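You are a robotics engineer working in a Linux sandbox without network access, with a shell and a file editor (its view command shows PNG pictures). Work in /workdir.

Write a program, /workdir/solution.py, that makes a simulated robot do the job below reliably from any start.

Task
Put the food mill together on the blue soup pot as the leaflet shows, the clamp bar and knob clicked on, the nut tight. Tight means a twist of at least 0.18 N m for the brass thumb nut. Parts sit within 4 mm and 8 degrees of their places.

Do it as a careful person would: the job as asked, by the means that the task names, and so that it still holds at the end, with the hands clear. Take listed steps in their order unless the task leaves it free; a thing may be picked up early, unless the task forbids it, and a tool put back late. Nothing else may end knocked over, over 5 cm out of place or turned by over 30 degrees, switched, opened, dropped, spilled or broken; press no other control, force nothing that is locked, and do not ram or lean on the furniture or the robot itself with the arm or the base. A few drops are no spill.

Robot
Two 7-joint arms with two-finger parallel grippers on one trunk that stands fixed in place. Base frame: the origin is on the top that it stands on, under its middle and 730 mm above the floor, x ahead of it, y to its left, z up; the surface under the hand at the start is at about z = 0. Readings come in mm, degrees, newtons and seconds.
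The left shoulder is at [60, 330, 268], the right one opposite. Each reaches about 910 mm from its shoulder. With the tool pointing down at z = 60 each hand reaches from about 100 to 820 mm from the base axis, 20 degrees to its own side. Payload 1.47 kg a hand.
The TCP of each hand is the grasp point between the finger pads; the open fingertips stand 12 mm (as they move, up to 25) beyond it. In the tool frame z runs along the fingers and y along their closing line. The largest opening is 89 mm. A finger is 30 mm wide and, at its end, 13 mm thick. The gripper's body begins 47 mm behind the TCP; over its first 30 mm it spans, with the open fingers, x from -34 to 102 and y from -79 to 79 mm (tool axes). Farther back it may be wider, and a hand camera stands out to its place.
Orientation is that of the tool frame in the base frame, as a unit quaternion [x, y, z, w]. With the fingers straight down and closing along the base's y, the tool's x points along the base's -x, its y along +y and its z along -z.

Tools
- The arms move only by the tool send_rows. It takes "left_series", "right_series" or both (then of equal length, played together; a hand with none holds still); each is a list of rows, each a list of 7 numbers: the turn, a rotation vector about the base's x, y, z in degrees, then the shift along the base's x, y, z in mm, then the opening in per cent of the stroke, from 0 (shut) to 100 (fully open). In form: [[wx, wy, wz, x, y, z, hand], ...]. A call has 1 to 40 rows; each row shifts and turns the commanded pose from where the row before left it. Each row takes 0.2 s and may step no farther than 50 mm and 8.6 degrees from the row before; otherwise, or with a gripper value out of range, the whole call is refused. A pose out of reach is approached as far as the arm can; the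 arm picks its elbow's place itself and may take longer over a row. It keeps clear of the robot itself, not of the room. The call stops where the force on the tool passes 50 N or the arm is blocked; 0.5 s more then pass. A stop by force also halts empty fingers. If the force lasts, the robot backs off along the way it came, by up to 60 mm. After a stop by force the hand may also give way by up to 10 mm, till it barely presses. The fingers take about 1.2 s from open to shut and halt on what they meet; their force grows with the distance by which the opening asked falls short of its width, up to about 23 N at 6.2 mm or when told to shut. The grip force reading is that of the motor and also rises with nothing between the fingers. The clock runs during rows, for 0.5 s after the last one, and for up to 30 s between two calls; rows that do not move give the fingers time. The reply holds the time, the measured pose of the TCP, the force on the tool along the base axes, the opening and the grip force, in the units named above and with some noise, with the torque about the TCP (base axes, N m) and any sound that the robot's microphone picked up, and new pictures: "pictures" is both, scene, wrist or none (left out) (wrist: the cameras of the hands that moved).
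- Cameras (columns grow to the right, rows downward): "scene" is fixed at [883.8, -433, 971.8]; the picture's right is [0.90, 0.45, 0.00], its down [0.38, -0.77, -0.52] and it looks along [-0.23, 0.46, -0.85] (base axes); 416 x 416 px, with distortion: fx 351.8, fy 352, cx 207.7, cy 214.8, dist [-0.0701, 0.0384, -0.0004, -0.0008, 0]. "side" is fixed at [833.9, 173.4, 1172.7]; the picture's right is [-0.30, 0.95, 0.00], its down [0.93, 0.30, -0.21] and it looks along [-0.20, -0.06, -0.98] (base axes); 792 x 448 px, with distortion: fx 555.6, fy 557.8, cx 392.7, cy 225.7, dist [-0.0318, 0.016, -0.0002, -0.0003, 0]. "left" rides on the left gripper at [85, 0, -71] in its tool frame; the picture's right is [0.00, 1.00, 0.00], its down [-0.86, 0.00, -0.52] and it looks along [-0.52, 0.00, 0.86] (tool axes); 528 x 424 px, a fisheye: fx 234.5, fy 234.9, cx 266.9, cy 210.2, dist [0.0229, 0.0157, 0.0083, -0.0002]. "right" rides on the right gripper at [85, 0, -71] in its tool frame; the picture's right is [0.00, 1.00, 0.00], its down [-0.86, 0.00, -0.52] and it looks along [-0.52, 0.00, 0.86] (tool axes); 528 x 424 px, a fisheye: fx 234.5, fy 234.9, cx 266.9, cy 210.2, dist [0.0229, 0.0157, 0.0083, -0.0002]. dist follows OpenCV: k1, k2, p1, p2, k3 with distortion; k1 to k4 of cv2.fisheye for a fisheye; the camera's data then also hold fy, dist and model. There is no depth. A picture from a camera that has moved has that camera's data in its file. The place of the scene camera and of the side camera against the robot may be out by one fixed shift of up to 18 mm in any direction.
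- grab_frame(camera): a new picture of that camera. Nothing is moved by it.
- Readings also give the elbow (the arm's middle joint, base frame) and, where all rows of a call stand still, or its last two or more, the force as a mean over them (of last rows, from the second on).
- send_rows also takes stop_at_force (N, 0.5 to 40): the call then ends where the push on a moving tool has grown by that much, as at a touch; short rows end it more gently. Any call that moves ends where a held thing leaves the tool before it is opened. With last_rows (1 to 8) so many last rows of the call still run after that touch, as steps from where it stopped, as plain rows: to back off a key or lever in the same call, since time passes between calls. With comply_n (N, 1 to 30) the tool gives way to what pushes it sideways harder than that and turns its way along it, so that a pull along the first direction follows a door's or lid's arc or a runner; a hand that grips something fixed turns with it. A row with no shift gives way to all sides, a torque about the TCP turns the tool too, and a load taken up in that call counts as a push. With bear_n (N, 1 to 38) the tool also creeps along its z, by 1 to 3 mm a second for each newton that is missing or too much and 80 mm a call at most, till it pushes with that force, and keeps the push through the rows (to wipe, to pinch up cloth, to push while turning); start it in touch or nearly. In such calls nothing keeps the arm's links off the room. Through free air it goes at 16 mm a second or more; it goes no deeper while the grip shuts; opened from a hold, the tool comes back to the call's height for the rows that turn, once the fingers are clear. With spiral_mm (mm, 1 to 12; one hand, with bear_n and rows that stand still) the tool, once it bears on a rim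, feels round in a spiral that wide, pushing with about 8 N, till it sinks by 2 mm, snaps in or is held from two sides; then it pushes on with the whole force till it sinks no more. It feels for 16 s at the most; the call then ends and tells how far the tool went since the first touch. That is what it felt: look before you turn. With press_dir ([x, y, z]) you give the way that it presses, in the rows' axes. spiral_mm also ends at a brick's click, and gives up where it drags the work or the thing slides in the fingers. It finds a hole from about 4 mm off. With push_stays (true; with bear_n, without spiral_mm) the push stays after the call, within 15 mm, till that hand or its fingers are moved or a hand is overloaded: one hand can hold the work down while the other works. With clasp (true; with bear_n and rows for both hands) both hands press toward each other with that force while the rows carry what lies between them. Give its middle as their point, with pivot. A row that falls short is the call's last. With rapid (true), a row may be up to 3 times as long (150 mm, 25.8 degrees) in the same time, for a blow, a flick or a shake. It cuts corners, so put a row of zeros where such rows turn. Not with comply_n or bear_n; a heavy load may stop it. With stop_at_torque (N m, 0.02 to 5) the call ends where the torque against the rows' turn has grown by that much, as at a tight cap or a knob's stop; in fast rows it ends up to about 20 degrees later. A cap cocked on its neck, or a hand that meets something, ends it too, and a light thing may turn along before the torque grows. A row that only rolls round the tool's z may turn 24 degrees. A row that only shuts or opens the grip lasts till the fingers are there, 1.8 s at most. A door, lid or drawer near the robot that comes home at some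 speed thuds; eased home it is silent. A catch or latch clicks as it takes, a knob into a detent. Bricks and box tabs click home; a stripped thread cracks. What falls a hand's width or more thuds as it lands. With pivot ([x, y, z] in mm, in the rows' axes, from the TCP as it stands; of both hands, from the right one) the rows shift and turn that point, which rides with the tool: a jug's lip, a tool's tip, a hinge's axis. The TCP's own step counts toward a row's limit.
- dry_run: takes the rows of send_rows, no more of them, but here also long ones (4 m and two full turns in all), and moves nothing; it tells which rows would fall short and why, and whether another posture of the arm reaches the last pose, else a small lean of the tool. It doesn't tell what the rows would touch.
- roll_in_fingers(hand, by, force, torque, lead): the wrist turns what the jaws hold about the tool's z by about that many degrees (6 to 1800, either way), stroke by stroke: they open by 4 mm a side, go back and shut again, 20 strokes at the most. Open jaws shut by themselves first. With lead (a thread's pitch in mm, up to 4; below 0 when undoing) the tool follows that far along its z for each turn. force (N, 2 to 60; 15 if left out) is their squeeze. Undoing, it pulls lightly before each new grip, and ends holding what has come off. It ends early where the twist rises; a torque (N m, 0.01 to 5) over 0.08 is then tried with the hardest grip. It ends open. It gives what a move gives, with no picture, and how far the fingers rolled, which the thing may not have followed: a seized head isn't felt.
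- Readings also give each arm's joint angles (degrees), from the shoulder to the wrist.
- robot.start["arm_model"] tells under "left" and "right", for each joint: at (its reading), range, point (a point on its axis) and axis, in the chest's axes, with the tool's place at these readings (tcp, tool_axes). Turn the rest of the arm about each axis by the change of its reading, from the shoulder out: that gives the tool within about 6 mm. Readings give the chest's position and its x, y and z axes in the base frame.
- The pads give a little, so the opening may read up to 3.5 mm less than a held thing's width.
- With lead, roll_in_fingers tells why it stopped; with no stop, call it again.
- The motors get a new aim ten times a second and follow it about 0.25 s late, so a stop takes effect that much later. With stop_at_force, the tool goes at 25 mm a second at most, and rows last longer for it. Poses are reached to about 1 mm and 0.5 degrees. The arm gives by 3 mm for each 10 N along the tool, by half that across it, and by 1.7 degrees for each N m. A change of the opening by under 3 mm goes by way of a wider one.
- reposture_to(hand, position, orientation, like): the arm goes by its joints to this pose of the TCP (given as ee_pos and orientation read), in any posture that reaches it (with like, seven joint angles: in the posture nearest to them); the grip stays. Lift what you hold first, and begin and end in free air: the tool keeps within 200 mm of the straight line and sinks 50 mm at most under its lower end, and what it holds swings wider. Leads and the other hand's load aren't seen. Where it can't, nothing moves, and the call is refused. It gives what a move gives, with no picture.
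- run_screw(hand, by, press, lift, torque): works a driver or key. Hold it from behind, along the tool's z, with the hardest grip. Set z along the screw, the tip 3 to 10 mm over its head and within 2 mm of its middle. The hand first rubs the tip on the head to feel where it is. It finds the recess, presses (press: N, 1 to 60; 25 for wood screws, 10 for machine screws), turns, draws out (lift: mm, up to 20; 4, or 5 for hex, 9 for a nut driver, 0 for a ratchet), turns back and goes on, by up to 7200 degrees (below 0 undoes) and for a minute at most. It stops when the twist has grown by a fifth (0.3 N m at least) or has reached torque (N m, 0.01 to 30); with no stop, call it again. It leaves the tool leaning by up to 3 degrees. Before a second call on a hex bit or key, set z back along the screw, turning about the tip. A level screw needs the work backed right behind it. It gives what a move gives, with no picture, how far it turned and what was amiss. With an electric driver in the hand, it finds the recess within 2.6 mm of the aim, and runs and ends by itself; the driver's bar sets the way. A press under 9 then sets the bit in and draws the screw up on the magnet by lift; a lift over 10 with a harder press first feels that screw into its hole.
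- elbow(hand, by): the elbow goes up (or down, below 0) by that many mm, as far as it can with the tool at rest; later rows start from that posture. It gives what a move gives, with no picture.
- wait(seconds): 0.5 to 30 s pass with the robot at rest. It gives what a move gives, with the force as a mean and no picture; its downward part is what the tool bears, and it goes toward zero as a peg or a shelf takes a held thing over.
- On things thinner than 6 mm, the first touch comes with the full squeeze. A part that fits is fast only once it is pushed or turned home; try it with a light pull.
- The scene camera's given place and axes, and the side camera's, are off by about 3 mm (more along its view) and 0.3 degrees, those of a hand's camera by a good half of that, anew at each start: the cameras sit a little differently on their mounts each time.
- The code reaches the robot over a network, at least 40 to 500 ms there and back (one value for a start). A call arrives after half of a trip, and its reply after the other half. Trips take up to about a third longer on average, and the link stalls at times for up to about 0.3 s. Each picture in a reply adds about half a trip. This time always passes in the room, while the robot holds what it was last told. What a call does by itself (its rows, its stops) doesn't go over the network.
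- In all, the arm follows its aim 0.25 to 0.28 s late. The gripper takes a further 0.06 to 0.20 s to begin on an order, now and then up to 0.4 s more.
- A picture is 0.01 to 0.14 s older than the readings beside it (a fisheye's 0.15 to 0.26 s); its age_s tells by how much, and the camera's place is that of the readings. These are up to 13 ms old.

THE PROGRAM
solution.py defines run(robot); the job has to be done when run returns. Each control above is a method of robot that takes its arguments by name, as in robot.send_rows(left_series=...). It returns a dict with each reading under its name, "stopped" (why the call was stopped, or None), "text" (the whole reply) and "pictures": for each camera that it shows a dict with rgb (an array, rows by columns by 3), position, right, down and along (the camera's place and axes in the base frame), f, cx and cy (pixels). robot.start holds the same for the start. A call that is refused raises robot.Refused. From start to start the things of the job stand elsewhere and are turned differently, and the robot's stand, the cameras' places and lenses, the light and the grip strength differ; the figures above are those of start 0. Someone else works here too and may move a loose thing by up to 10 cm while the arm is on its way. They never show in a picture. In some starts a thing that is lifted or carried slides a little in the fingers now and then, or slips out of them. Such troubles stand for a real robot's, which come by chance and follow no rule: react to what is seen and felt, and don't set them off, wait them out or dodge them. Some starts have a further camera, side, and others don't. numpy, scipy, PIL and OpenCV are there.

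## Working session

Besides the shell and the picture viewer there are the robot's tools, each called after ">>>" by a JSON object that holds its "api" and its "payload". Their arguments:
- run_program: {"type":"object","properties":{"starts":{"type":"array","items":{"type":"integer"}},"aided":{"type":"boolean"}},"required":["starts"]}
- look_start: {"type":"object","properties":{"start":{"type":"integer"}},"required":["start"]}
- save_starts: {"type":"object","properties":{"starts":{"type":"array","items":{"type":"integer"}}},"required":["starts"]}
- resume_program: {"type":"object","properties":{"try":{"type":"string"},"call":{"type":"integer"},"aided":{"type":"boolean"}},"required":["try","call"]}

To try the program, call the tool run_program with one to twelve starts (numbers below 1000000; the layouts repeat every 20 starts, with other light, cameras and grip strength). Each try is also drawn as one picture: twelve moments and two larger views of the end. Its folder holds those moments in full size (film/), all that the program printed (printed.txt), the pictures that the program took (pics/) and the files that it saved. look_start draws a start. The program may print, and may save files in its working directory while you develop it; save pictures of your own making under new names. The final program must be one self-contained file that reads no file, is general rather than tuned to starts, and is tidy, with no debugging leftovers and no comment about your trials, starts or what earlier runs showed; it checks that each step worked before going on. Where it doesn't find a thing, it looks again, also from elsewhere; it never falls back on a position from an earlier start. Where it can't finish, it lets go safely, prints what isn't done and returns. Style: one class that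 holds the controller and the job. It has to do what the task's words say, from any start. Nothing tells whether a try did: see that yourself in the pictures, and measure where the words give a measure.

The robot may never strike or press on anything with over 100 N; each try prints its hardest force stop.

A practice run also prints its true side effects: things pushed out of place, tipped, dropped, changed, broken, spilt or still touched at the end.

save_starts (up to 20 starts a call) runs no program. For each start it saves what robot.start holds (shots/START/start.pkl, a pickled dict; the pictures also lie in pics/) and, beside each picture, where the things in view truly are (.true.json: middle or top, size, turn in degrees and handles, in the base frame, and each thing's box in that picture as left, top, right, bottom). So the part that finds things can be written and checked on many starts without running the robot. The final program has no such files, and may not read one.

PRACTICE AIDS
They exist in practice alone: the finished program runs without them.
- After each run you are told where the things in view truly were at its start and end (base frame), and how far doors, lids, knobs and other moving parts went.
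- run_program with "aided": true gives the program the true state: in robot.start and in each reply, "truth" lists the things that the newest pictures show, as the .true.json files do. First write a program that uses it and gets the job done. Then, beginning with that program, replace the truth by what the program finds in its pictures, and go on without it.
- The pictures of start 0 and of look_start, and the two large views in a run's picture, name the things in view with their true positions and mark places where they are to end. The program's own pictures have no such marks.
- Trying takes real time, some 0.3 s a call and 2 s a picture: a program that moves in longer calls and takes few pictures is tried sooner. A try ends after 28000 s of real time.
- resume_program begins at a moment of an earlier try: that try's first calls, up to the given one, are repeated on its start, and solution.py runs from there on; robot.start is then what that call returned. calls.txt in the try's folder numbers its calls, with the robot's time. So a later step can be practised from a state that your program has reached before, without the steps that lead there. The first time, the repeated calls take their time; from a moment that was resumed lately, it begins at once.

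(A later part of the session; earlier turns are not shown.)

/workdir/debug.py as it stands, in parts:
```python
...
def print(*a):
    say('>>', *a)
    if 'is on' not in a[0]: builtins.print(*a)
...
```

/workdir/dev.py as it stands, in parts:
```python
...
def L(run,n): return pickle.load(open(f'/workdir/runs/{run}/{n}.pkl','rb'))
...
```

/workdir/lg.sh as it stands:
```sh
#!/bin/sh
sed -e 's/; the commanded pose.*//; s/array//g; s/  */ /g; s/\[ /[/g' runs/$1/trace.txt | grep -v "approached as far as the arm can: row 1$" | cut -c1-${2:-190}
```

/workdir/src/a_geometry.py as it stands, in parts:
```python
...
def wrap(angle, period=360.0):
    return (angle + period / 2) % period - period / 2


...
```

```bash
cd /workdir && ls runs/028_start15 runs/024_start6 && cat runs/028_start15/printed.txt | head -30; for r in 027_start14 028_start15 026_start13; do echo == $r; ./lg.sh $r 170 | grep -n "roll\|step\|sweep\|turn_nut\|HOLD" | tail -90; done
```

```text
runs/024_start6:
calls.txt
film
film.png
log.pkl
pics
printed.txt
solution.py
trace.txt

runs/028_start15:
calls.txt
film
film.png
log.pkl
pics
printed.txt
solution.py
trace.txt
Stopped: experiment over. Not done: putting the knob on, setting the mill true.
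== 027_start14
93:469s #256 HOLD True right 6.2 gap 8.2 [10. 49. -4. 75. 75. 90. 55.]
96:541s #272 turn_nut 720 None holder F [-0.2, -0.7, 0.3]
99:611s #287 turn_nut 720 None holder F [0.0, 0.6, 0.9]
102:681s #302 turn_nut 720 None holder F [-1.2, 0.3, 2.6]
105:713s #317 turn_nut 720 11.0 holder F [-1.7, -0.7, 4.0]
108:743s #331 turn_nut 720 12.0 holder F [-2.4, 0.8, 2.2]
112:752s #338 roll True p-85 c-p+8 n-p+151 ct1 pt1
113:755s #340 roll regrip [0.3, 0.3, 0.5]
116:776s #348 roll 0.25 p-86 c-p+9 n-p+151 ct1 pt1 [-2.1, -0.3, 0.2] ['fingers rolled: 12.0', 'strokes: 2', 'stopped: the twist at the wrist rose to the torque asked for']
117:786s #351 sweep -0.5 16 0.07 yaw 142.4 tq -0.02 False p-84 c-p+7 n-p+157 ct1 pt1
118:789s #353 step -8 yaw 150.6 tq -0.03 0.0 hF [-0.3, 1.7, 0.7] p-84 c-p+7 n-p+165 ct1 pt1
119:792s #355 step -8 yaw 158.4 tq -0.02 -0.01 hF [0.5, 0.7, -0.3] p-84 c-p+7 n-p+173 ct1 pt1
120:796s #357 step -8 yaw 166.7 tq -0.06 -0.02 hF [-0.1, 2.2, 2.2] p-83 c-p+6 n-p-180 ct1 pt1
123:823s #367 roll 0.25 p-85 c-p+8 n-p+152 ct1 pt1 [-0.6, -0.8, 0.3] ['fingers rolled: 69.0', 'strokes: 2', 'stopped: the twist at the wrist rose to the torque asked for']
124:832s #370 sweep -0.5 16 0.07 yaw 144.8 tq -0.04 False p-84 c-p+7 n-p+159 ct1 pt1
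125:835s #372 step -8 yaw 152.6 tq 0.0 -0.02 hF [0.6, 1.0, 0.6] p-84 c-p+7 n-p+166 ct1 pt1
126:839s #374 step -8 yaw 160.5 tq -0.02 -0.03 hF [-1.1, 0.1, 0.9] p-84 c-p+7 n-p+174 ct1 pt1
127:842s #376 step -8 yaw 168.9 tq -0.04 0.06 hF [-0.6, 0.6, 0.8] p-83 c-p+6 n-p-178 ct1 pt1
130:869s #386 roll 0.35 p-86 c-p+9 n-p+151 ct1 pt1 [-2.0, -1.0, 0.2] ['fingers rolled: 62.0', 'strokes: 2', 'stopped: the twist at the wrist rose to the torque asked for']
131:877s #389 sweep -0.5 16 0.07 yaw 140.8 tq -0.06 False p-84 c-p+7 n-p+155 ct1 pt1
132:881s #391 step -8 yaw 149.1 tq -0.03 -0.01 hF [-0.4, 0.3, -0.3] p-84 c-p+7 n-p+164 ct1 pt1
133:884s #393 step -8 yaw 157.0 tq -0.05 -0.03 hF [1.0, 1.3, 1.4] p-84 c-p+7 n-p+171 ct1 pt1
134:888s #395 step -8 yaw 165.1 tq -0.01 0.02 hF [0.1, 0.6, -0.6] p-84 c-p+7 n-p-180 ct1 pt1
138:928s #405 roll 0.5 p-86 c-p+8 n-p+150 ct1 pt1 [-1.0, 0.4, -0.2] ['fingers rolled: 173.0', 'strokes: 4', 'stopped: it turns too hard, or the strokes slip, at about 0.45 N 
139:937s #408 sweep -0.5 16 0.07 yaw 129.9 tq -0.05 False p-85 c-p+7 n-p+157 ct1 pt1
140:940s #410 step -8 yaw 138.1 tq -0.02 0.0 hF [-0.6, 0.5, 0.6] p-84 c-p+6 n-p+164 ct1 pt1
141:944s #412 step -8 yaw 146.0 tq 0.01 0.0 hF [0.2, 0.9, 0.1] p-84 c-p+6 n-p+172 ct1 pt1
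142:947s #414 step -8 yaw 154.3 tq -0.03 0.01 hF [0.3, 1.6, -0.7] p-84 c-p+6 n-p-179 ct1 pt1
146:986s #424 roll 0.7 p-87 c-p+9 n-p+151 ct1 pt1 [-1.3, 1.0, 1.1] ['fingers rolled: 183.0', 'strokes: 4', 'stopped: it turns too hard, or the strokes slip, at about 0.49 N m
147:995s #427 sweep -0.5 16 0.07 yaw 94.5 tq -0.05 False p-85 c-p+7 n-p+157 ct1 pt1
148:999s #429 step -8 yaw 102.6 tq -0.05 -0.02 hF [0.1, 1.9, 0.0] p-84 c-p+6 n-p+164 ct1 pt1
149:1002s #431 step -8 yaw 110.6 tq 0.01 0.0 hF [-0.5, 1.2, 0.9] p-84 c-p+6 n-p+172 ct1 pt1
150:1006s #433 step -8 yaw 118.5 tq 0.02 -0.04 hF [-1.0, 1.2, 0.7] p-83 c-p+5 n-p+179 ct1 pt1
151:1022s #444 step -8 yaw 41.9 tq 0.0 0.03 hF [-0.4, 2.6, -0.3] p-83 c-p+5 n-p-173 ct1 pt1
152:1026s #446 step -8 yaw 49.9 tq -0.03 -0.02 hF [-1.1, 2.7, -0.2] p-83 c-p+5 n-p-165 ct1 pt0
153:1029s #448 step -8 yaw 58.0 tq 0.02 0.0 hF [-0.7, 2.6, 0.2] p-83 c-p+5 n-p-157 ct1 pt0
154:1032s #450 step -8 yaw 65.9 tq -0.09 -0.01 hF [-0.8, 3.0, 0.9] p-82 c-p+4 n-p-150 ct1 pt0
155:1036s #452 step -8 yaw 73.7 tq 0.0 -0.02 hF [-1.4, 2.2, -0.8] p-80 c-p+3 n-p-144 ct1 pt0
156:1039s #454 step -8 yaw 82.0 tq -0.03 -0.03 hF [-0.6, 2.2, -0.1] p-80 c-p+3 n-p-136 ct1 pt0
157:1042s #456 step -8 yaw 89.8 tq -0.02 0.01 hF [-0.6, 4.0, -0.3] p-79 c-p+2 n-p-129 ct1 pt0
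158:1046s #458 step -8 yaw 98.0 tq 0.02 -0.02 hF [-0.8, 1.3, 0.1] p-77 c-p-1 n-p-122 ct1 pt0
159:1049s #460 step -8 yaw 105.8 tq -0.05 -0.02 hF [-0.9, 2.9, 0.3] p-77 c-p+0 n-p-115 ct1 pt0
160:1052s #462 step -8 yaw 113.9 tq 0.0 0.01 hF [-0.9, 2.2, -0.8] p-77 c-p+0 n-p-106 ct1 pt0
161:1056s #464 step -8 yaw 122.2 tq 0.02 0.0 hF [-1.5, 1.7, -0.2] p-76 c-p-1 n-p-99 ct1 pt0
162:1059s #466 step -8 yaw 129.9 tq 0.01 -0.04 hF [-0.2, 1.7, 0.1] p-76 c-p-1 n-p-91 ct1 pt0
164:1080s #479 END ['pot', 'hopper', 'disc', 'paddle', 'spring', 'bar', 'crank', 'nut'] cpu 126 elbow-wall 299 j1 -14.5 steps 9
== 028_start15
99:544s #274 HOLD True left 6.0 gap 8.2 [-10. 7. 14. 139. 84. 74. 35.]
102:619s #290 turn_nut 720 None holder F [0.3, 0.0, -0.7]
105:691s #305 turn_nut 720 None holder F [-0.1, -0.5, -0.9]
108:765s #320 turn_nut 720 None holder F [0.7, 0.7, 5.4]
111:806s #335 turn_nut 720 82.0 holder F [-0.7, 0.0, 5.3]
114:839s #349 turn_nut 720 23.0 holder F [1.4, -0.2, 5.3]
118:850s #356 roll True p84 c-p+2 n-p+144 ct1 pt1
119:854s #358 roll regrip [0.0, -0.2, -0.3]
120:863s #364 roll open p84 c-p+2 n-p+145 ct0 pt0
121:866s #366 roll shut p84 c-p+2 n-p+145 ct0 pt0
122:867s #367 step 1 yaw -179.5 tq 0.08 hF [1.5, 3.0, 0.1] p84 c-p+2 n-p+144 ct0 pt0
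123:868s #368 step 1 yaw 179.7 tq 0.09 hF [1.9, 2.6, 0.3] p83 c-p+2 n-p+144 ct0 pt1
124:869s #369 step 1 yaw 178.5 tq 0.24 hF [3.5, 1.9, 0.0] p82 c-p+2 n-p+145 ct1 pt1
125:871s #371 roll opened p83 c-p+2 n-p+144 ct1 pt0
127:875s #374 sweep -0.5 40 0.07 yaw 179.2 tq -0.01 True p84 c-p+2 n-p+144 ct0 pt0
129:879s #377 sweep -0.5 40 0.1 yaw 179.7 tq 0.02 True p84 c-p+2 n-p+144 ct0 pt0
131:890s #380 sweep -0.5 40 0.13 yaw -167.7 tq -0.01 True p85 c-p+2 n-p+145 ct0 pt0
132:905s #383 sweep -0.5 40 0.16 yaw -148.0 tq -0.09 False p85 c-p+2 n-p+164 ct0 pt0
133:909s #384 sweep 1 16 1 yaw -163.7 tq 0.11 False p84 c-p+2 n-p+150 ct0 pt0
134:910s #385 step 1 yaw -164.4 tq 0.08 hF [2.0, -0.6, -0.1] p84 c-p+2 n-p+149 ct0 pt0
135:912s #386 step 1 yaw -165.3 tq 0.15 hF [2.2, -0.3, 0.8] p84 c-p+2 n-p+148 ct0 pt0
136:913s #387 step 1 yaw -166.4 tq 0.14 hF [2.0, 0.7, -0.1] p84 c-p+2 n-p+147 ct0 pt0
137:914s #388 step 1 yaw -167.4 tq 0.18 hF [3.0, 1.2, 0.4] p84 c-p+2 n-p+146 ct0 pt0
138:915s #389 step 1 yaw -168.3 tq 0.18 hF [2.8, 0.1, -0.1] p84 c-p+2 n-p+145 ct0 pt0
139:916s #390 step 1 yaw -169.3 tq 0.19 hF [2.6, -0.3, -0.1] p84 c-p+2 n-p+144 ct0 pt0
140:917s #391 step 1 yaw -170.1 tq 0.18 hF [3.5, -0.2, -0.1] p83 c-p+2 n-p+144 ct0 pt0
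141:918s #392 step 1 yaw -171.2 tq 0.35 hF [4.2, -1.5, -0.1] p82 c-p+3 n-p+144 ct0 pt0
142:919s #393 step -1 yaw -170.7 tq 0.04 hF [3.5, -1.3, -0.8] p83 c-p+2 n-p+144 ct0 pt0
143:920s #394 step -1 yaw -169.9 tq -0.02 hF [1.2, 0.1, 0.6] p84 c-p+2 n-p+144 ct0 pt0
144:921s #395 step -1 yaw -169.1 tq -0.1 hF [-0.3, -0.7, 0.9] p84 c-p+3 n-p+145 ct0 pt0
145:922s #396 step -1 yaw -168.1 tq -0.14 hF [-0.6, -1.3, 0.3] p84 c-p+3 n-p+146 ct0 pt0
146:923s #397 step -1 yaw -167.0 tq -0.13 hF [-0.3, -0.1, 0.3] p84 c-p+3 n-p+146 ct0 pt0
147:924s #398 step -1 yaw -166.1 tq -0.08 hF [-1.4, 0.4, 0.2] p84 c-p+3 n-p+147 ct0 pt0
148:926s #399 step -1 yaw -165.1 tq -0.13 hF [-0.8, -0.3, 0.1] p84 c-p+3 n-p+148 ct0 pt0
149:927s #400 step -1 yaw -164.1 tq -0.09 hF [-0.6, -0.6, 0.0] p84 c-p+3 n-p+149 ct0 pt0
150:928s #401 step -1 yaw -163.0 tq -0.13 hF [-1.0, -0.5, 0.0] p85 c-p+2 n-p+149 ct0 pt0
151:929s #402 step -1 yaw -162.2 tq -0.11 hF [-0.9, 0.1, 0.0] p85 c-p+2 n-p+150 ct0 pt0
152:930s #403 step -1 yaw -161.0 tq -0.13 hF [-0.6, 0.1, 1.6] p85 c-p+2 n-p+151 ct0 pt0
153:931s #404 step -1 yaw -160.0 tq -0.11 hF [-0.9, -0.2, 0.5] p85 c-p+2 n-p+152 ct0 pt0
154:932s #405 step -1 yaw -159.1 tq -0.07 hF [-0.7, -0.9, -0.1] p85 c-p+2 n-p+153 ct0 pt0
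155:933s #406 step -1 yaw -158.1 tq -0.09 hF [-1.0, -0.3, 0.3] p85 c-p+2 n-p+154 ct0 pt0
156:934s #407 step -4 yaw -153.9 tq -0.11 hF [-1.3, -0.5, 0.9] p85 c-p+2 n-p+158 ct0 pt0
157:935s #408 step -4 yaw -150.0 tq -0.05 hF [-0.4, 0.1, 0.5] p85 c-p+2 n-p+162 ct0 pt0
158:936s #409 step -4 yaw -146.0 tq -0.06 hF [-1.1, 0.3, -0.1] p85 c-p+2 n-p+166 ct0 pt0
159:937s #410 step -4 yaw -141.6 tq -0.04 hF [-0.7, 0.5, 1.2] p85 c-p+2 n-p+170 ct0 pt0
160:963s #418 roll p83 c-p+2 n-p+144 ct0 pt0 None
161:978s #420 roll back p83 c-p+3 n-p+148 ct0 pt0 ['fingers rolled: -1.0', 'strokes: 2', 'stopped: the twist at the wrist rose to the torque asked for']
166:1002s #435 END ['pot', 'hopper', 'disc', 'paddle', 'spring', 'bar', 'crank', 'nut'] cpu 142 elbow-wall 230 j1 -19.4 steps 16
== 026_start13
137:749s #387 HOLD True right 6.0 gap 7.9 [19. 22. -9. 118. 78. 86. 40.]
140:820s #402 turn_nut 720 None holder F [-0.6, -0.2, -0.6]
143:890s #417 turn_nut 720 None holder F [-0.2, -0.7, -0.6]
146:959s #432 turn_nut 720 None holder F [-1.4, -0.3, 4.7]
149:996s #447 turn_nut 720 73.0 holder F [-0.6, -0.2, 4.3]
152:1025s #461 turn_nut 720 2.0 holder F [-1.6, 0.1, 4.6]
156:1035s #468 roll True p-78 c-p+2 n-p+125 ct1 pt1
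157:1050s #477 step 1.5 yaw 33.1 tq 0.07 0.02 hF [-1.4, 0.4, 5.1] p-78 c-p+2 n-p+124 ct1 pt1
158:1054s #479 step 1.5 yaw 31.5 tq 0.15 0.08 hF [-1.7, -0.2, 4.8] p-78 c-p+2 n-p+122 ct1 pt1
159:1057s #481 step 1.5 yaw 30.4 tq 0.24 0.16 hF [-2.6, -0.5, 4.7] p-79 c-p+2 n-p+122 ct1 pt1
160:1060s #483 step 1.5 yaw 28.7 tq 0.25 0.19 hF [-3.1, -1.1, 5.5] p-79 c-p+2 n-p+122 ct1 pt1
161:1064s #485 step 1.5 yaw 27.5 tq 0.26 0.21 hF [-2.3, -0.2, 5.8] p-79 c-p+2 n-p+122 ct1 pt1
162:1067s #487 step 1.5 yaw 26.0 tq 0.24 0.17 hF [-3.5, -0.5, 5.4] p-80 c-p+3 n-p+123 ct1 pt1
163:1070s #489 step 1.5 yaw 24.2 tq 0.21 0.22 hF [-3.6, -0.2, 4.6] p-80 c-p+3 n-p+123 ct1 pt1
164:1074s #491 step 1.5 yaw 22.6 tq 0.17 0.15 hF [-3.0, -0.5, 5.1] p-80 c-p+2 n-p+122 ct1 pt1
165:1077s #493 step 1.5 yaw 21.1 tq 0.14 0.14 hF [-3.8, -1.1, 5.1] p-80 c-p+3 n-p+123 ct1 pt1
166:1081s #495 step 1.5 yaw 19.7 tq 0.18 0.13 hF [-2.9, 0.1, 4.9] p-80 c-p+3 n-p+122 ct1 pt1
167:1086s #498 sweep -1 8 0.2 yaw 27.3 tq -0.1 None p-78 c-p+2 n-p+129 ct1 pt1
168:1092s #501 sweep -1 8 0.16 yaw 35.1 tq -0.09 None p-78 c-p+2 n-p+137 ct1 pt1
169:1097s #504 sweep -1 8 0.12 yaw 43.2 tq -0.09 None p-78 c-p+2 n-p+145 ct1 pt1
170:1101s #506 step -6 yaw 49.3 tq -0.06 -0.02 hF [-1.1, 0.8, 3.8] p-78 c-p+2 n-p+151 ct1 pt1
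171:1104s #508 step -6 yaw 55.3 tq -0.09 -0.07 hF [-1.2, 0.2, 3.4] p-78 c-p+2 n-p+157 ct1 pt1
172:1107s #510 step -6 yaw 61.2 tq -0.07 0.01 hF [-0.6, 0.4, 5.1] p-78 c-p+2 n-p+163 ct1 pt1
173:1111s #512 step -6 yaw 67.0 tq -0.06 -0.03 hF [0.3, 0.4, 3.9] p-78 c-p+2 n-p+168 ct1 pt1
174:1114s #514 step -6 yaw 73.2 tq -0.05 -0.01 hF [-0.4, -0.5, 4.6] p-78 c-p+2 n-p+175 ct1 pt1
175:1117s #516 step -6 yaw 79.0 tq -0.08 -0.03 hF [0.1, 0.5, 3.5] p-78 c-p+2 n-p-180 ct1 pt1
176:1121s #518 step -6 yaw 85.2 tq -0.07 0.01 hF [0.3, -0.2, 4.1] p-78 c-p+2 n-p-173 ct1 pt1
177:1124s #520 step -6 yaw 91.1 tq -0.06 0.02 hF [-0.5, 0.4, 3.3] p-78 c-p+2 n-p-167 ct1 pt1
178:1128s #522 step -6 yaw 97.3 tq -0.03 -0.01 hF [0.2, 1.1, 3.5] p-77 c-p+1 n-p-162 ct1 pt1
179:1131s #524 step -6 yaw 103.2 tq -0.06 -0.02 hF [0.1, 0.5, 4.5] p-77 c-p+1 n-p-156 ct1 pt1
180:1134s #526 step -6 yaw 109.3 tq -0.04 -0.04 hF [-0.2, 0.3, 2.7] p-77 c-p+1 n-p-150 ct1 pt1
181:1138s #528 step -6 yaw 115.1 tq -0.05 0.01 hF [0.2, 0.3, 3.5] p-77 c-p+1 n-p-144 ct1 pt1
182:1141s #530 step -6 yaw 121.0 tq -0.04 -0.01 hF [0.1, 0.1, 3.3] p-77 c-p+1 n-p-138 ct1 pt1
183:1144s #532 step -6 yaw 127.2 tq -0.01 -0.01 hF [-0.5, -0.8, 3.5] p-77 c-p+1 n-p-132 ct2 pt1
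185:1152s #535 sweep 1.5 20 0.07 yaw 101.6 tq -0.02 stopped in row 19 (left hand): the torque grew by the amount asked
186:1160s #538 sweep 1.5 20 0.1 yaw 72.0 tq 0.04 None p-78 c-p+2 n-p+174 ct1 pt1
187:1167s #539 sweep 1.5 20 0.1 yaw 41.8 tq 0.09 None p-78 c-p+2 n-p+145 ct1 pt1
188:1174s #540 sweep 1.5 20 0.1 yaw 12.1 tq 0.13 None p-79 c-p+2 n-p+125 ct1 pt1
190:1176s #541 sweep 1.5 20 0.1 yaw 8.7 tq -0.03 stopped in row 3 (left hand): the torque grew by the amount asked
192:1179s #544 sweep 1.5 20 0.13 yaw 8.0 tq -0.05 stopped in row 3 (left hand): the torque grew by the amount asked
194:1183s #547 sweep 1.5 20 0.16 yaw 6.8 tq -0.14 stopped in row 3 (left hand): the torque grew by the amount asked
196:1189s #550 sweep 1.5 20 0.2 yaw -7.2 tq -0.09 stopped in row 11 (left hand): the torque grew by the amount asked
198:1197s #553 sweep 1.5 20 0.25 yaw -26.7 tq -0.14 stopped in row 15 (left hand): the torque grew by the amount asked
200:1217s #566 END ['pot', 'hopper', 'disc', 'paddle', 'spring', 'bar', 'crank', 'nut'] cpu 238 elbow-wall 229 j1 -33.1 steps 25
```

```bash
cd /workdir && python3 t37.py 017_start0 017_start3 017_start4 017_start8 018_start1 018_start18 018_start2 018_start5 019_start10 022_start19 022_start2 022_start6 022_start7 023_start11 023_start12 023_start13 023_start14 023_start15 023_start16 023_start17 024_start12 024_start16 024_start17 024_start6 025_start13 025_start17 026_start13 027_start14 028_start15 2>&1 | cut -c1-420; cat t38.py; cat dev.py | head -60
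```

```text
017_start0 #317 h0 p-4 c-p+0 z8 | #327 h0 p-4 c-p+0 z33 | #330 h0 p-4 c-p+0 z219 | #340 h0 p-4 c-p+0 z193 | #380 h0 p-4 c-p+0 z192 | #395 h0 p-4 c-p+0 z190 | #410 h0 p-5 c-p+1 z188 | #424 h-3 p-9 c-p+3 z188 | #428 h-3 p-8 c-p+2 z188 | #439 h-3 p-9 c-p+2 z188 | #443 h-3 p-9 c-p+3 z188 | #456 h-3 p-3 c-p+3 z187
017_start3 #282 h-165 p-2 c-p+0 z17 | #292 h-165 p-2 c-p+0 z41 | #297 h-165 p-2 c-p+0 z220 | #311 h-165 p-2 c-p+0 z193 | #360 h-165 p-2 c-p+0 z191 | #383 h-165 p-2 c-p+0 z189 | #403 h-165 p-6 c-p+2 z188 | #422 h-168 p-9 c-p+4 z188 | #439 h-169 p-13 c-p+7 z188 | #458 h-169 p-8 c-p+7 z187 | #483 h-169 p-7 c-p+7 z187
017_start4 #306 h-148 p+1 c-p+0 z8 | #316 h-148 p+1 c-p+0 z34 | #319 h-148 p+1 c-p+0 z220 | #329 h-148 p+1 c-p+0 z193 | #342 h-148 p+2 c-p+0 z193 | #361 h-148 p+1 c-p+0 z191 | #380 h-147 p+1 c-p+0 z190 | #398 h-148 p-2 c-p+2 z188 | #421 h-150 p-4 c-p+3 z188 | #445 h-150 p-5 c-p+3 z188 | #463 h-150 p-6 c-p+4 z188 | #480 h-150 p-4 c-p+4 z187
017_start8 #247 h1 p+0 c-p+0 z17 | #257 h1 p+0 c-p+0 z42 | #261 h1 p+0 c-p+0 z220 | #263 h1 p+0 c-p+0 z219 | #271 h1 p+1 c-p+0 z194 | #287 h1 p-1 c-p+0 z194 | #311 h1 p-1 c-p+0 z191 | #331 h1 p-1 c-p+0 z190 | #346 h0 p-2 c-p+1 z188 | #360 h0 p-3 c-p+2 z188 | #374 h0 p-8 c-p+7 z188 | #390 h0 p-8 c-p+7 z187
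018_start1 #236 h-164 p+1 c-p+0 z14 | #245 h-164 p+1 c-p+0 z38 | #252 h-164 p+1 c-p+0 z17 | #286 h-164 p+1 c-p+0 z42 | #290 h-164 p+1 c-p+0 z222 | #300 h-164 p+1 c-p+0 z193 | #319 h-164 p+0 c-p+0 z193 | #334 h-164 p+0 c-p+0 z191 | #349 h-164 p+0 c-p+0 z189 | #364 h-164 p-2 c-p+1 z188 | #378 h-166 p-9 c-p+8 z188 | #382 h-166 p-8 c-p+7 z188 | #392 h-166 p-11 c-p+9 z188 | #396 h-166 p-10 c-p+8 z188 | #408 h-166 p-10 c-p
018_start18 #271 h-176 p+1 c-p+0 z17 | #280 h-176 p+1 c-p+0 z38 | #284 h-176 p+1 c-p+0 z222 | #286 h-176 p+1 c-p+0 z219 | #294 h-176 p+2 c-p+0 z193 | #313 h-176 p+0 c-p+0 z193 | #328 h-176 p-2 c-p+1 z192 | #343 h-176 p-2 c-p+1 z190 | #358 h-176 p-4 c-p+2 z188 | #362 h-176 p-5 c-p+3 z188 | #372 h-178 p-5 c-p+2 z188 | #387 h-178 p-6 c-p+2 z188 | #391 h-178 p-6 c-p+3 z188 | #404 h-178 p-6 c-p+3 z187 | #427 h-178 p-7 c-p
018_start2 
018_start5 #221 h15 p+0 c-p+0 z8 | #249 h15 p+0 c-p+0 z33 | #252 h15 p+0 c-p+0 z219 | #254 h15 p+0 c-p+0 z220 | #262 h15 p+0 c-p+0 z194 | #275 h15 p+1 c-p+0 z193 | #290 h15 p+1 c-p+0 z192 | #305 h15 p+0 c-p+1 z190 | #319 h15 p-3 c-p+2 z188 | #364 h15 p-3 c-p+2 z187 | #433 h13 p+2 c-p+2 z187 | #471 h13 p+1 c-p+3 z187
019_start10 #214 h-165 p-4 c-p+1 z8 | #223 h-165 p-4 c-p+1 z34 | #226 h-165 p-4 c-p+1 z220 | #228 h-165 p-4 c-p+1 z221 | #238 h-165 p-4 c-p+0 z193 | #252 h-165 p-5 c-p+0 z193 | #267 h-165 p-5 c-p+0 z191 | #282 h-165 p-5 c-p+0 z190 | #297 h-165 p-7 c-p+1 z188 | #311 h-168 p-9 c-p+2 z188 | #326 h-168 p-10 c-p+2 z188 | #340 h-168 p-9 c-p+2 z187 | #392 h-167 p+0 c-p+2 z187
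022_start19 #235 h-165 p+0 c-p+0 z8 | #244 h-165 p+0 c-p+0 z33 | #247 h-165 p+0 c-p+0 z221 | #259 h-165 p+0 c-p+0 z193 | #287 h-165 p+0 c-p+0 z191 | #302 h-165 p+0 c-p+0 z189 | #317 h-165 p-3 c-p+0 z188 | #331 h-166 p-5 c-p+2 z188 | #345 h-168 p-6 c-p+2 z188 | #361 h-168 p-6 c-p+2 z187 | #418 h-167 p+2 c-p+2 z187
022_start2 #231 h-165 p+0 c-p+0 z14 | #233 h-165 p+0 c-p+0 z8 | #273 h-165 p+0 c-p+0 z32 | #278 h-165 p+0 c-p+0 z221 | #280 h-165 p+0 c-p+0 z222 | #290 h-165 p+0 c-p+0 z193 | #309 h-165 p-1 c-p+0 z193 | #324 h-165 p-2 c-p+0 z191 | #339 h-165 p-2 c-p+0 z190 | #354 h-165 p-4 c-p+1 z188 | #369 h-167 p-7 c-p+3 z188 | #383 h-167 p-12 c-p+8 z188 | #398 h-167 p-11 c-p+7 z187 | #450 h-167 p-2 c-p+7 z187
022_start6 #227 h-151 p+1 c-p+0 z8 | #237 h-151 p+1 c-p+0 z34 | #240 h-151 p+1 c-p+0 z221 | #250 h-151 p+1 c-p+0 z194 | #284 h-151 p+1 c-p+0 z192 | #307 h-151 p+0 c-p+0 z190 | #321 h-151 p-2 c-p+0 z188 | #325 h-151 p-3 c-p+1 z188 | #335 h-152 p-8 c-p+6 z188 | #349 h-154 p-10 c-p+8 z188 | #367 h-154 p-10 c-p+8 z187 | #398 h-154 p-10 c-p+7 z188 | #406 h-154 p-9 c-p+7 z187 | #438 h-153 p-6 c-p+7 z187
022_start7 #280 h30 p-1 c-p+0 z17 | #289 h30 p-1 c-p+0 z42 | #293 h30 p-1 c-p+0 z223 | #295 h30 p-1 c-p+0 z221 | #303 h30 p-1 c-p+0 z194 | #319 h30 p-1 c-p+0 z193 | #330 h30 p-2 c-p+1 z192 | #334 h30 p-2 c-p+1 z191 | #345 h30 p-2 c-p+0 z190 | #360 h30 p-5 c-p+2 z188 | #374 h28 p-5 c-p+2 z188 | #389 h26 p-8 c-p+3 z188 | #403 h26 p-8 c-p+3 z187 | #454 h26 p-1 c-p+3 z187
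023_start11 #262 h-15 p-1 c-p+0 z8 | #272 h-15 p-1 c-p+0 z32 | #276 h-15 p-1 c-p+0 z8 | #331 h-15 p-1 c-p+0 z33 | #334 h-15 p-1 c-p+0 z220 | #336 h-15 p-1 c-p+0 z219 | #344 h-15 p-1 c-p+0 z193 | #355 h-15 p+0 c-p+0 z193 | #370 h-15 p+0 c-p+0 z191 | #386 h-15 p+0 c-p+0 z190 | #401 h-17 p-8 c-p+5 z188 | #405 h-17 p-8 c-p+6 z188 | #415 h-17 p-11 c-p+8 z188 | #419 h-17 p-10 c-p+7 z188 | #455 h-17 p-10 c-p+8 z187 | #492 h
023_start12 #238 h-15 p+0 c-p+0 z17 | #247 h-15 p+0 c-p+0 z42 | #250 h-15 p+0 c-p+0 z221 | #260 h-15 p+0 c-p+0 z194 | #292 h-15 p-1 c-p+0 z192 | #307 h-15 p-1 c-p+0 z190 | #324 h-16 p-4 c-p+1 z188 | #340 h-18 p-5 c-p+2 z188 | #355 h-18 p-7 c-p+4 z188 | #372 h-18 p-7 c-p+4 z187 | #394 h-18 p-7 c-p+3 z187 | #429 h-18 p-5 c-p+3 z187 | #492 h-18 p-6 c-p+3 z187
023_start13 #230 h16 p+2 c-p+0 z8 | #239 h16 p+2 c-p+0 z32 | #242 h16 p+2 c-p+0 z221 | #252 h16 p+2 c-p+0 z193 | #280 h16 p+1 c-p+0 z191 | #295 h16 p+1 c-p+0 z189 | #319 h14 p-4 c-p+2 z188 | #340 h15 p-6 c-p+2 z188 | #360 h15 p-4 c-p+2 z187 | #383 h15 p-4 c-p+3 z187 | #412 h15 p+0 c-p+2 z187
023_start14 #228 h17 p+2 c-p+0 z8 | #237 h17 p+2 c-p+0 z34 | #241 h17 p+2 c-p+0 z221 | #251 h17 p+2 c-p+0 z193 | #266 h17 p+1 c-p+0 z193 | #281 h17 p+0 c-p+0 z191 | #296 h17 p+0 c-p+0 z190 | #311 h17 p-3 c-p+3 z188 | #326 h16 p-5 c-p+4 z188 | #330 h16 p-4 c-p+3 z188 | #340 h16 p-5 c-p+4 z188 | #354 h16 p-5 c-p+4 z187 | #415 h17 p-1 c-p+4 z187
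023_start15 #220 h151 p-1 c-p+0 z8 | #229 h151 p-1 c-p+0 z33 | #232 h151 p-1 c-p+0 z220 | #242 h151 p-1 c-p+0 z193 | #277 h151 p-2 c-p+0 z192 | #292 h151 p-2 c-p+0 z190 | #307 h151 p-4 c-p+1 z188 | #321 h151 p-5 c-p+2 z188 | #335 h150 p-5 c-p+3 z188 | #339 h151 p-6 c-p+3 z188 | #351 h151 p-6 c-p+3 z187 | #406 h151 p+3 c-p+2 z187 | #430 h151 p+3 c-p+3 z187 | #469 h151 p+3 c-p+2 z187
023_start16 #223 h0 p+0 c-p+0 z8
023_start17 #227 h165 p+0 c-p+0 z8 | #237 h165 p+0 c-p+0 z32 | #240 h165 p+0 c-p+0 z222 | #242 h165 p+0 c-p+0 z221 | #250 h165 p+1 c-p+0 z193 | #268 h165 p-1 c-p-1 z193 | #283 h165 p-3 c-p+1 z191 | #298 h165 p-4 c-p+1 z190 | #313 h165 p-6 c-p+2 z188 | #327 h161 p-12 c-p+8 z188 | #331 h161 p-11 c-p+7 z188 | #341 h161 p-13 c-p+9 z188 | #354 h161 p-12 c-p+8 z187 | #376 h161 p-12 c-p+7 z187 | #417 h162 p-6 c-p+8 z187
024_start12 #231 h-16 p+1 c-p+0 z17 | #240 h-16 p+1 c-p+0 z42 | #243 h-16 p+1 c-p+0 z219 | #245 h-16 p+1 c-p+0 z220 | #255 h-16 p+1 c-p+0 z193 | #275 h-16 p-3 c-p+0 z193 | #290 h-16 p-4 c-p+0 z191 | #305 h-16 p-4 c-p+0 z189 | #320 h-16 p-6 c-p+1 z188 | #336 h-16 p-8 c-p+2 z188 | #352 h-17 p-10 c-p+2 z188 | #367 h-17 p-10 c-p+2 z187 | #389 h-17 p-9 c-p+2 z187 | #421 h-16 p-1 c-p+2 z187
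024_start16 #238 h0 p-1 c-p+0 z8 | #248 h0 p-1 c-p+0 z34 | #251 h0 p-1 c-p+0 z222 | #253 h0 p-1 c-p+0 z220 | #261 h0 p-1 c-p+0 z193 | #275 h0 p-7 c-p+0 z193 | #290 h0 p-7 c-p+0 z192 | #305 h0 p-8 c-p+1 z190 | #320 h0 p-9 c-p+2 z188 | #334 h-1 p-11 c-p+2 z188 | #348 h-2 p-12 c-p+2 z188 | #361 h-2 p-12 c-p+2 z187 | #446 h-2 p-11 c-p+3 z187 | #481 h-2 p-3 c-p+2 z187
024_start17 #228 h164 p+1 c-p+0 z8 | #237 h164 p+1 c-p+0 z33 | #240 h164 p+1 c-p+0 z221 | #250 h164 p+1 c-p+0 z193 | #269 h164 p-5 c-p-1 z193 | #284 h164 p-7 c-p+0 z191 | #299 h164 p-7 c-p+0 z190 | #314 h162 p-16 c-p+7 z188 | #344 h162 p-16 c-p+7 z187 | #405 h162 p-8 c-p+7 z187 | #428 h162 p+1 c-p+7 z187 | #451 h162 p-5 c-p+7 z188
024_start6 #232 h-150 p+0 c-p+0 z8 | #241 h-150 p+0 c-p+0 z33 | #244 h-150 p+0 c-p+0 z221 | #246 h-150 p+0 c-p+0 z220 | #254 h-150 p+0 c-p+0 z193 | #274 h-150 p-5 c-p+0 z193 | #278 h-150 p-6 c-p+1 z193 | #293 h-150 p-6 c-p+1 z191 | #308 h-150 p-6 c-p+0 z190 | #323 h-151 p-9 c-p+1 z188 | #352 h-152 p-10 c-p+1 z188 | #356 h-152 p-10 c-p+2 z188 | #367 h-152 p-10 c-p+2 z187 | #406 h-152 p-8 c-p+1 z187 | #442 h-151 p-2 c-
025_start13 #242 h16 p+0 c-p+0 z8 | #265 h16 p+0 c-p+0 z34 | #269 h16 p+0 c-p+0 z220 | #279 h16 p+0 c-p+0 z194 | #306 h16 p-1 c-p+0 z191 | #321 h16 p-1 c-p+0 z189 | #333 h16 p-1 c-p+0 z188 | #411 h16 p+0 c-p+1 z188 | #420 h15 p-4 c-p+1 z188
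025_start17 #229 h165 p+0 c-p+0 z8 | #238 h165 p+0 c-p+0 z33 | #241 h165 p+0 c-p+0 z219 | #243 h165 p+0 c-p+0 z221 | #251 h165 p+0 c-p+0 z193 | #269 h165 p-1 c-p+0 z193 | #284 h165 p-2 c-p+1 z191 | #288 h165 p-2 c-p+0 z191 | #299 h165 p-2 c-p+0 z189 | #311 h165 p-3 c-p+1 z188 | #389 h165 p-6 c-p+4 z188 | #398 h163 p-6 c-p+4 z188
026_start13 #356 h16 p+1 c-p+0 z8 | #365 h16 p+1 c-p+0 z33 | #368 h16 p+1 c-p+0 z220 | #378 h16 p+1 c-p+0 z193 | #406 h16 p+0 c-p+0 z191 | #421 h16 p+0 c-p+0 z189 | #436 h15 p-1 c-p+2 z188 | #450 h14 p-2 c-p+2 z188
027_start14 #223 h15 p+2 c-p+0 z8 | #232 h15 p+2 c-p+0 z33 | #236 h15 p+2 c-p+0 z219 | #238 h15 p+2 c-p+0 z221 | #246 h15 p+2 c-p+0 z193 | #261 h15 p+1 c-p+0 z193 | #276 h15 p+0 c-p+1 z191 | #291 h16 p+0 c-p+0 z190 | #295 h16 p+0 c-p+0 z189 | #306 h15 p-2 c-p+2 z188 | #320 h14 p-9 c-p+8 z188 | #334 h14 p-10 c-p+9 z188 | #338 h14 p-9 c-p+8 z188 | #342 h14 p-8 c-p+8 z188 | #348 h14 p-10 c-p+9 z188 | #361 h14 p-7 c-p+6 
028_start15 #236 h-179 p-1 c-p+0 z8 | #245 h-179 p-1 c-p+0 z33 | #248 h-179 p-1 c-p+0 z220 | #258 h-179 p-1 c-p+0 z193 | #294 h-179 p+0 c-p+0 z191 | #309 h-179 p-1 c-p+0 z190 | #324 h-179 p-3 c-p+1 z188 | #338 h179 p-4 c-p+2 z188 | #352 h179 p-6 c-p+2 z188 | #356 h179 p-5 c-p+2 z188 | #364 h179 p-5 c-p+2 z187 | #371 h179 p-6 c-p+2 z187 | #418 h180 p-7 c-p+2 z187 | #420 h180 p-7 c-p+3 z187
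from dev import *
for run in sys.argv[1:]:
    D=L(run,'log'); out=[]; last=None
    for l in D['looks']:
        t=l['truth']
        if 'nut' in l['built'] and t['nut']['centre'][2]<189:
            r=(t['paddle']['yaw'],t['nut']['yaw'])
            if r!=last: out.append(f"#{l['call']} p{r[0]:.0f} n-p{wrap(r[1]-r[0]):+.0f}")
            last=r
    print(run,' | '.join(out))
import glob,pickle,json,sys,time
import numpy as np
np.set_printoptions(precision=2,suppress=True,linewidth=170)
for _f in sorted(glob.glob('/workdir/src/*.py')): exec(compile(open(_f).read(),_f,'exec'))
def L(run,n): return pickle.load(open(f'/workdir/runs/{run}/{n}.pkl','rb'))
def campose(p):
    T=np.eye(4); M=np.array([p['right'],p['down'],p['along']]).T; u,_,vt=np.linalg.svd(M); T[:3,:3]=u@vt; T[:3,3]=p['position']; return T
def sheet(ims,cols,out='/workdir/v/a.png'):
    ims=[np.clip(i,0,255).astype(np.uint8) for i in ims]
    ims=[np.repeat(i[...,None],3,2) if i.ndim==2 else i for i in ims]
    while len(ims)%cols: ims.append(np.zeros_like(ims[0]))
    cv2.imwrite(out,np.vstack([np.hstack(ims[i:i+cols]) for i in range(0,len(ims),cols)])[...,::-1])
def overlay(view,items,n=400,others=(),pad=8,label=None,dots=True):
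    px=[]
    for m,pose in items:
        p,_=visible_edges(m,carry(inverse(pose),view.camera[:3,3])); p=carry(pose,p)
        px.append(project(view,p[in_sight(view,p,others)]))
    allp=px[0] if len(px[0]) else project(view,carry(items[0][1],items[0][0].skin))
    lo,hi=allp.min(0),allp.max(0); c=(lo+hi)/2; h=(hi-lo).max()/2+pad; s=n/(2*h)
    M=np.array([[s,0,-(c[0]-h)*s],[0,s,-(c[1]-h)*s]])
    im=np.clip(cv2.warpAffine(view.rgb,M,(n,n),flags=cv2.INTER_CUBIC),0,255).astype(np.uint8)
    for q,col in zip(px,[(0,255,0),(0,255,255),(255,0,255)]*5):
        for u in (q-(c-h))*s if dots else []: cv2.circle(im,(int(u[0]*16),int(u[1]*16)),14,col,-1,cv2.LINE_AA,4)
    if label: cv2.putText(im,label,(4,16),0,0.5,(255,255,0),1)
    return im
def desc(T): return f"{T[:3,3]} yaw {yaw_of(T):.1f} tilt {tilt_of(T):.1f}"
def nominal():
    M=np.eye(4); a=math.radians(31.125)
    M[:3,:3]=np.array([[0,1,0],[-math.cos(a),0,-math.sin(a)],[-math.sin(a),0,math.cos(a)]]).T; M[:3,3]=[85.15,0,-70.25]; return M
def pert(M,x): return placed(turn(x[3:6])@M,M[:3,3]+x[:3])
def joint(views,setup,x,sig,reaches=(8,4,2,2)):
    """setup(x)-> list of (model,pose,view index,camera pose). generic GN"""
    x=np.array(x,float); x0=x.copy(); prior=np.diag(1/np.square(sig))
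    for reach in reaches:
        base=setup(x); alt=[setup(x+0.01*e) for e in np.eye(len(x))]; F=[]
        for k,(m,T,i,C) in enumerate(base):
            views[i].camera=C; e=edge_evidence(m,T,views[i],reach,())
            if not e: continue
            rel=inverse(C)@T@shift(*m.middle); D=[]
            for a in alt:
                d=inverse(rel)@inverse(a[k][3])@a[k][1]@shift(*m.middle); D.append(np.r_[d[:3,3],rotation_of(d)]/0.01)
            F.append((e[0]@np.array(D).T,*e[1:]))
        J,pl,st,sh=(np.concatenate(i) for i in zip(*F)); ch=np.zeros(len(x))
        for w in np.geomspace(reach/2,max(reach/5,.6),8):
            be=st*np.exp(-.5*((pl-(J@ch)[:,None])/w)**2); ma=be.sum(1)+1e-9
            W=J.T*(sh*ma/(ma+.25))/(6*w*w+2); ch=np.linalg.solve(W@J+prior,W@((be*pl).sum(1)/ma)-prior@(x-x0))
        x+=ch
    sc=(st*np.exp(-.5*((pl-(J@ch)[:,None])/.8)**2)).max(1)@sh/sh.sum()
    return x,sc,np.sqrt(np.diag(np.linalg.inv(W@J+prior)))
def hough(views,T,rr,zz,res=0.25,arc=(0,360),per=False):
    rs=np.arange(*rr,res); zs=np.arange(*zz,res)[::-1]; ang=np.radians(np.linspace(*arc,72,endpoint=False)); out=[]
    R_,Z_=np.meshgrid(rs,zs)
    for v in views:
        acc=np.zeros(R_.shape)
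        for a in ang:
            P=np.stack([R_*np.cos(a),R_*np.sin(a),Z_],-1); u=project(v,carry(T,P)); t=unit(project(v,carry(T,P+.1*np.array([-np.sin(a),np.cos(a),0])))-u)
            gx,gy=(sample(s,u) for s in v.slopes); g=np.linalg.norm(-gx*t[...,1:]+gy*t[...,:1],axis=-1); gt=np.linalg.norm(gx*t[...,:1]+gy*t[...,1:],axis=-1)
            acc+=np.clip(np.minimum(g,.12)-gt,0,None)
        out.append(acc/len(ang))
    im=np.mean(out,0); return im,rs,zs
```

```bash
cd /workdir && cat > t45.py <<'E'
from dev import *
for run in sys.argv[1:]:
    D=L(run,'log'); first=None; out=[]
    for l in D['looks']:
        t=l['truth']
        if 'nut' in l['built']:
            r=(wrap(t['nut']['yaw']-t['paddle']['yaw']), t['nut']['centre'][2], wrap(t['crank']['yaw']-t['paddle']['yaw']), t['crank']['tilt'], t['nut']['tilt'])
            s=f"{r[0]:+.0f}/{r[1]:.0f}/{r[2]:+.0f}"
            if not out or out[-1]!=s: out.append(s)
    print(run,' '.join(out[:14]))
E
python3 t45.py 017_start0 017_start3 017_start4 017_start8 018_start1 018_start18 018_start5 019_start10 022_start19 022_start2 022_start6 022_start7 023_start11 023_start12 023_start13 023_start14 023_start15 023_start17 024_start12 024_start16 024_start17 024_start6 025_start13 025_start17 026_start13 027_start14 028_start15 2>&1 | cut -c1-220; python3 - <<'E'
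import pickle
D=pickle.load(open('/workdir/runs/028_start15/log.pkl','rb'))
print(D['looks'][-1]['truth'])
E
```

```text
017_start0 -47/193/+0 -35/192/+0 -33/190/+0 -33/188/+1 -101/188/+3 -102/188/+2 -102/188/+3 -101/187/+3 -102/187/+3
017_start3 -140/193/+0 -138/191/+0 -137/189/+0 -134/188/+2 -147/188/+4 -148/188/+7 -148/187/+7
017_start4 +109/193/+0 +113/191/+0 +123/190/+0 +130/188/+2 +87/188/+3 +81/188/+3 +82/188/+4 +82/187/+4
017_start8 -59/194/+0 -55/191/+0 -47/190/+0 -44/188/+1 -59/188/+2 -58/188/+7 -58/187/+7
018_start1 +140/193/+0 +145/191/+0 +147/189/+0 +150/188/+1 +142/188/+8 +141/188/+7 +141/188/+9 +140/188/+8 +141/187/+8 +141/188/+8 +140/188/+7 +140/187/+7 +141/187/+7
018_start18 -149/193/+0 -138/192/+1 -136/190/+1 -134/188/+2 -133/188/+3 +159/188/+2 +159/188/+3 +160/187/+3 +159/187/+2
018_start5 -47/193/+0 -38/192/+0 -36/190/+1 -35/190/+1 -62/188/+2 -92/188/+2 -97/188/+2 -97/187/+2 -96/187/+2 -96/187/+3
019_start10 -46/193/+0 -43/191/+0 -35/190/+0 -32/188/+1 -33/188/+1 -92/188/+2 -93/187/+2 -92/187/+2 -93/187/+2
022_start19 -25/193/+0 -23/191/+0 -21/189/+0 -14/188/+0 -37/188/+2 -39/188/+2 -39/187/+2
022_start2 +152/193/+0 +156/191/+0 +158/190/+0 -177/188/+1 +148/188/+3 +147/188/+8 +146/187/+7 +147/187/+7
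022_start6 -59/194/+0 -56/192/+0 -53/190/+0 -25/188/+0 -24/188/+1 -56/188/+6 -59/188/+8 -58/188/+8 -58/187/+8 -59/188/+7 -59/187/+7 -58/187/+7
022_start7 -89/194/+0 -89/193/+0 -84/192/+1 -84/191/+1 -74/190/+0 -70/188/+2 -139/188/+2 -138/188/+3 -138/187/+3
023_start11 +72/193/+0 +78/191/+0 +82/190/+0 +74/188/+5 +74/188/+6 +73/188/+8 +73/188/+7 +73/187/+8 +73/187/+7
023_start12 +44/194/+0 +50/192/+0 +51/190/+0 +61/188/+1 +46/188/+2 +47/188/+4 +47/187/+4 +46/187/+3 +47/187/+3
023_start13 +156/193/+0 +159/191/+0 +160/189/+0 +157/188/+2 +160/188/+2 +160/187/+2 +160/187/+3 +160/187/+2
023_start14 +148/193/+0 +156/191/+0 +159/190/+0 +160/188/+3 +99/188/+4 +98/188/+3 +99/188/+4 +99/187/+4
023_start15 -134/193/+0 -123/192/+0 -124/190/+0 -126/188/+1 -145/188/+2 -145/188/+3 -145/187/+3 -146/187/+2 -145/187/+3 -145/187/+2
023_start17 +165/193/-1 +170/191/+1 +174/190/+1 +176/188/+2 +175/188/+2 +167/188/+8 +166/188/+7 +166/188/+9 +165/187/+8 +165/187/+7 +166/187/+8
024_start12 +38/193/+0 +37/193/+0 +41/191/+0 +41/189/+0 +42/189/+0 +43/188/+1 +13/188/+2 -18/188/+2 -18/187/+2
024_start16 -52/193/+0 -41/192/+0 -40/190/+1 -38/188/+2 -39/188/+2 -93/188/+2 -93/187/+2 -92/187/+2 -92/187/+3 -93/187/+2
024_start17 +162/193/-1 +167/191/+0 +174/190/+0 +157/188/+7 +158/187/+7 +157/187/+7 +158/187/+7 +157/187/+7 +158/188/+7
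024_start6 -68/193/+0 -67/193/+1 -61/191/+1 -51/190/+0 -73/188/+1 -105/188/+1 -104/188/+1 -104/188/+2 -104/187/+2 -105/187/+1 -104/187/+1
025_start13 +162/194/+0 +164/191/+0 +166/189/+0 +112/188/+0 +57/188/+1 +159/188/+1
025_start17 +156/193/+0 +159/191/+1 +159/191/+0 +163/189/+0 +3/188/+1 -49/188/+4 +109/188/+4
026_start13 +161/193/+0 +165/191/+0 +167/189/+0 -175/188/+2 +123/188/+2 +125/188/+2
027_start14 +151/193/+0 +157/191/+1 +159/190/+0 +159/189/+0 +160/188/+2 +151/188/+8 +151/188/+9 +151/188/+8 +151/188/+9 -179/188/+6 +152/188/+8 -178/188/+6 +151/188/+9 +179/188/+6
028_start15 -177/193/+0 -174/191/+0 -169/190/+0 -168/190/+0 -154/188/+1 +145/188/+2 +144/188/+2 +145/187/+2 +144/187/+2 +148/187/+3
{'pot': {'name': 'enamel soup pot', 'centre': [447.0, 8.0, 45.0], 'size': [142.0, 142.0, 90.0], 'yaw': -130.0, 'tilt': 0, 'foot_top_z': [0.0, 90.0]}, 'hopper': {'name': 'mill hopper', 'centre': [404.0, 9.0, 105.0], 'size': [251.0, 170.0, 70.0], 'yaw': 180.0, 'tilt': 0, 'foot_top_z': [70.0, 140.0], 'handles': [[314.0, 9.0, 118.0]]}, 'disc': {'name': 'sieve disc', 'centre': [444.0, 8.0, 87.0], 'size': [118.0, 118.0, 26.0], 'yaw': 10.0, 'tilt': 0, 'foot_top_z': [74.0, 100.0], 'handles': [[444.0, 8.0, 90.0]]}, 'paddle': {'name': 'mill paddle', 'centre': [443.0, 9.0, 133.0], 'size': [108.0, 108.0, 113.0], 'yaw': 83.0, 'tilt': 0, 'foot_top_z': [77.0, 190.0], 'handles': [[443.0, 9.0, 142.0]]}, 'spring': {'name': 'coil spring', 'centre': [442.0, 8.0, 124.0], 'size': [20.0, 19.0, 30.0], 'yaw': -38.0, 'tilt': 0, 'foot_top_z': [109.0, 139.0]}, 'crank': {'name': 'crank arm', 'centre': [445.0, 39.0, 180.0], 'size': [83.0, 22.0, 30.0], 'yaw': 86.0, 'tilt': 0, 'foot_top_z': [165.0, 195.0]}, 'bar': {'name': 'clamp bar', 'centre': [444.0, 9.0, 147.0], 'size': [181.0, 27.0, 31.0], 'yaw': -1.0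, 'tilt': 0, 'foot_top_z': [131.0, 162.0]}, 'nut': {'name': 'brass thumb nut', 'centre': [443.0, 9.0, 187.0], 'size': [28.0, 27.0, 16.0], 'yaw': -129.0, 'tilt': 0, 'foot_top_z': [179.0, 195.0]}, 'knob': {'name': 'crank knob', 'centre': [597.0, -75.0, 19.0], 'size': [27.0, 26.0, 38.0], 'yaw': -147.0, 'tilt': 0, 'foot_top_z': [0.0, 38.0]}, 'board': {'name': 'beech board', 'centre': [470.0, -316.0, 5.0], 'size': [300.0, 280.0, 9.0], 'yaw': 79.0, 'tilt': 0, 'foot_top_z': [0.0, 9.0]}, 'leaflet': {'name': 'leaflet', 'centre': [176.0, -34.0, 133.0], 'size': [420.0, 193.0, 265.0], 'yaw': 86.0, 'tilt': 0, 'foot_top_z': [0.0, 265.0]}, 'shaker': {'name': 'pepper shaker', 'centre': [500.0, -750.0, 44.0], 'size': [42.0, 42.0, 88.0], 'yaw': 70.0, 'tilt': 0, 'foot_top_z': [0.0, 88.0]}, 'bowl': {'name': 'soup bowl', 'centre': [665.0, -775.0, 28.0], 'size': [131.0, 131.0, 55.0], 'yaw': 160.0, 'tilt': 0, 'foot_top_z': [0.0, 56.0]}}
```

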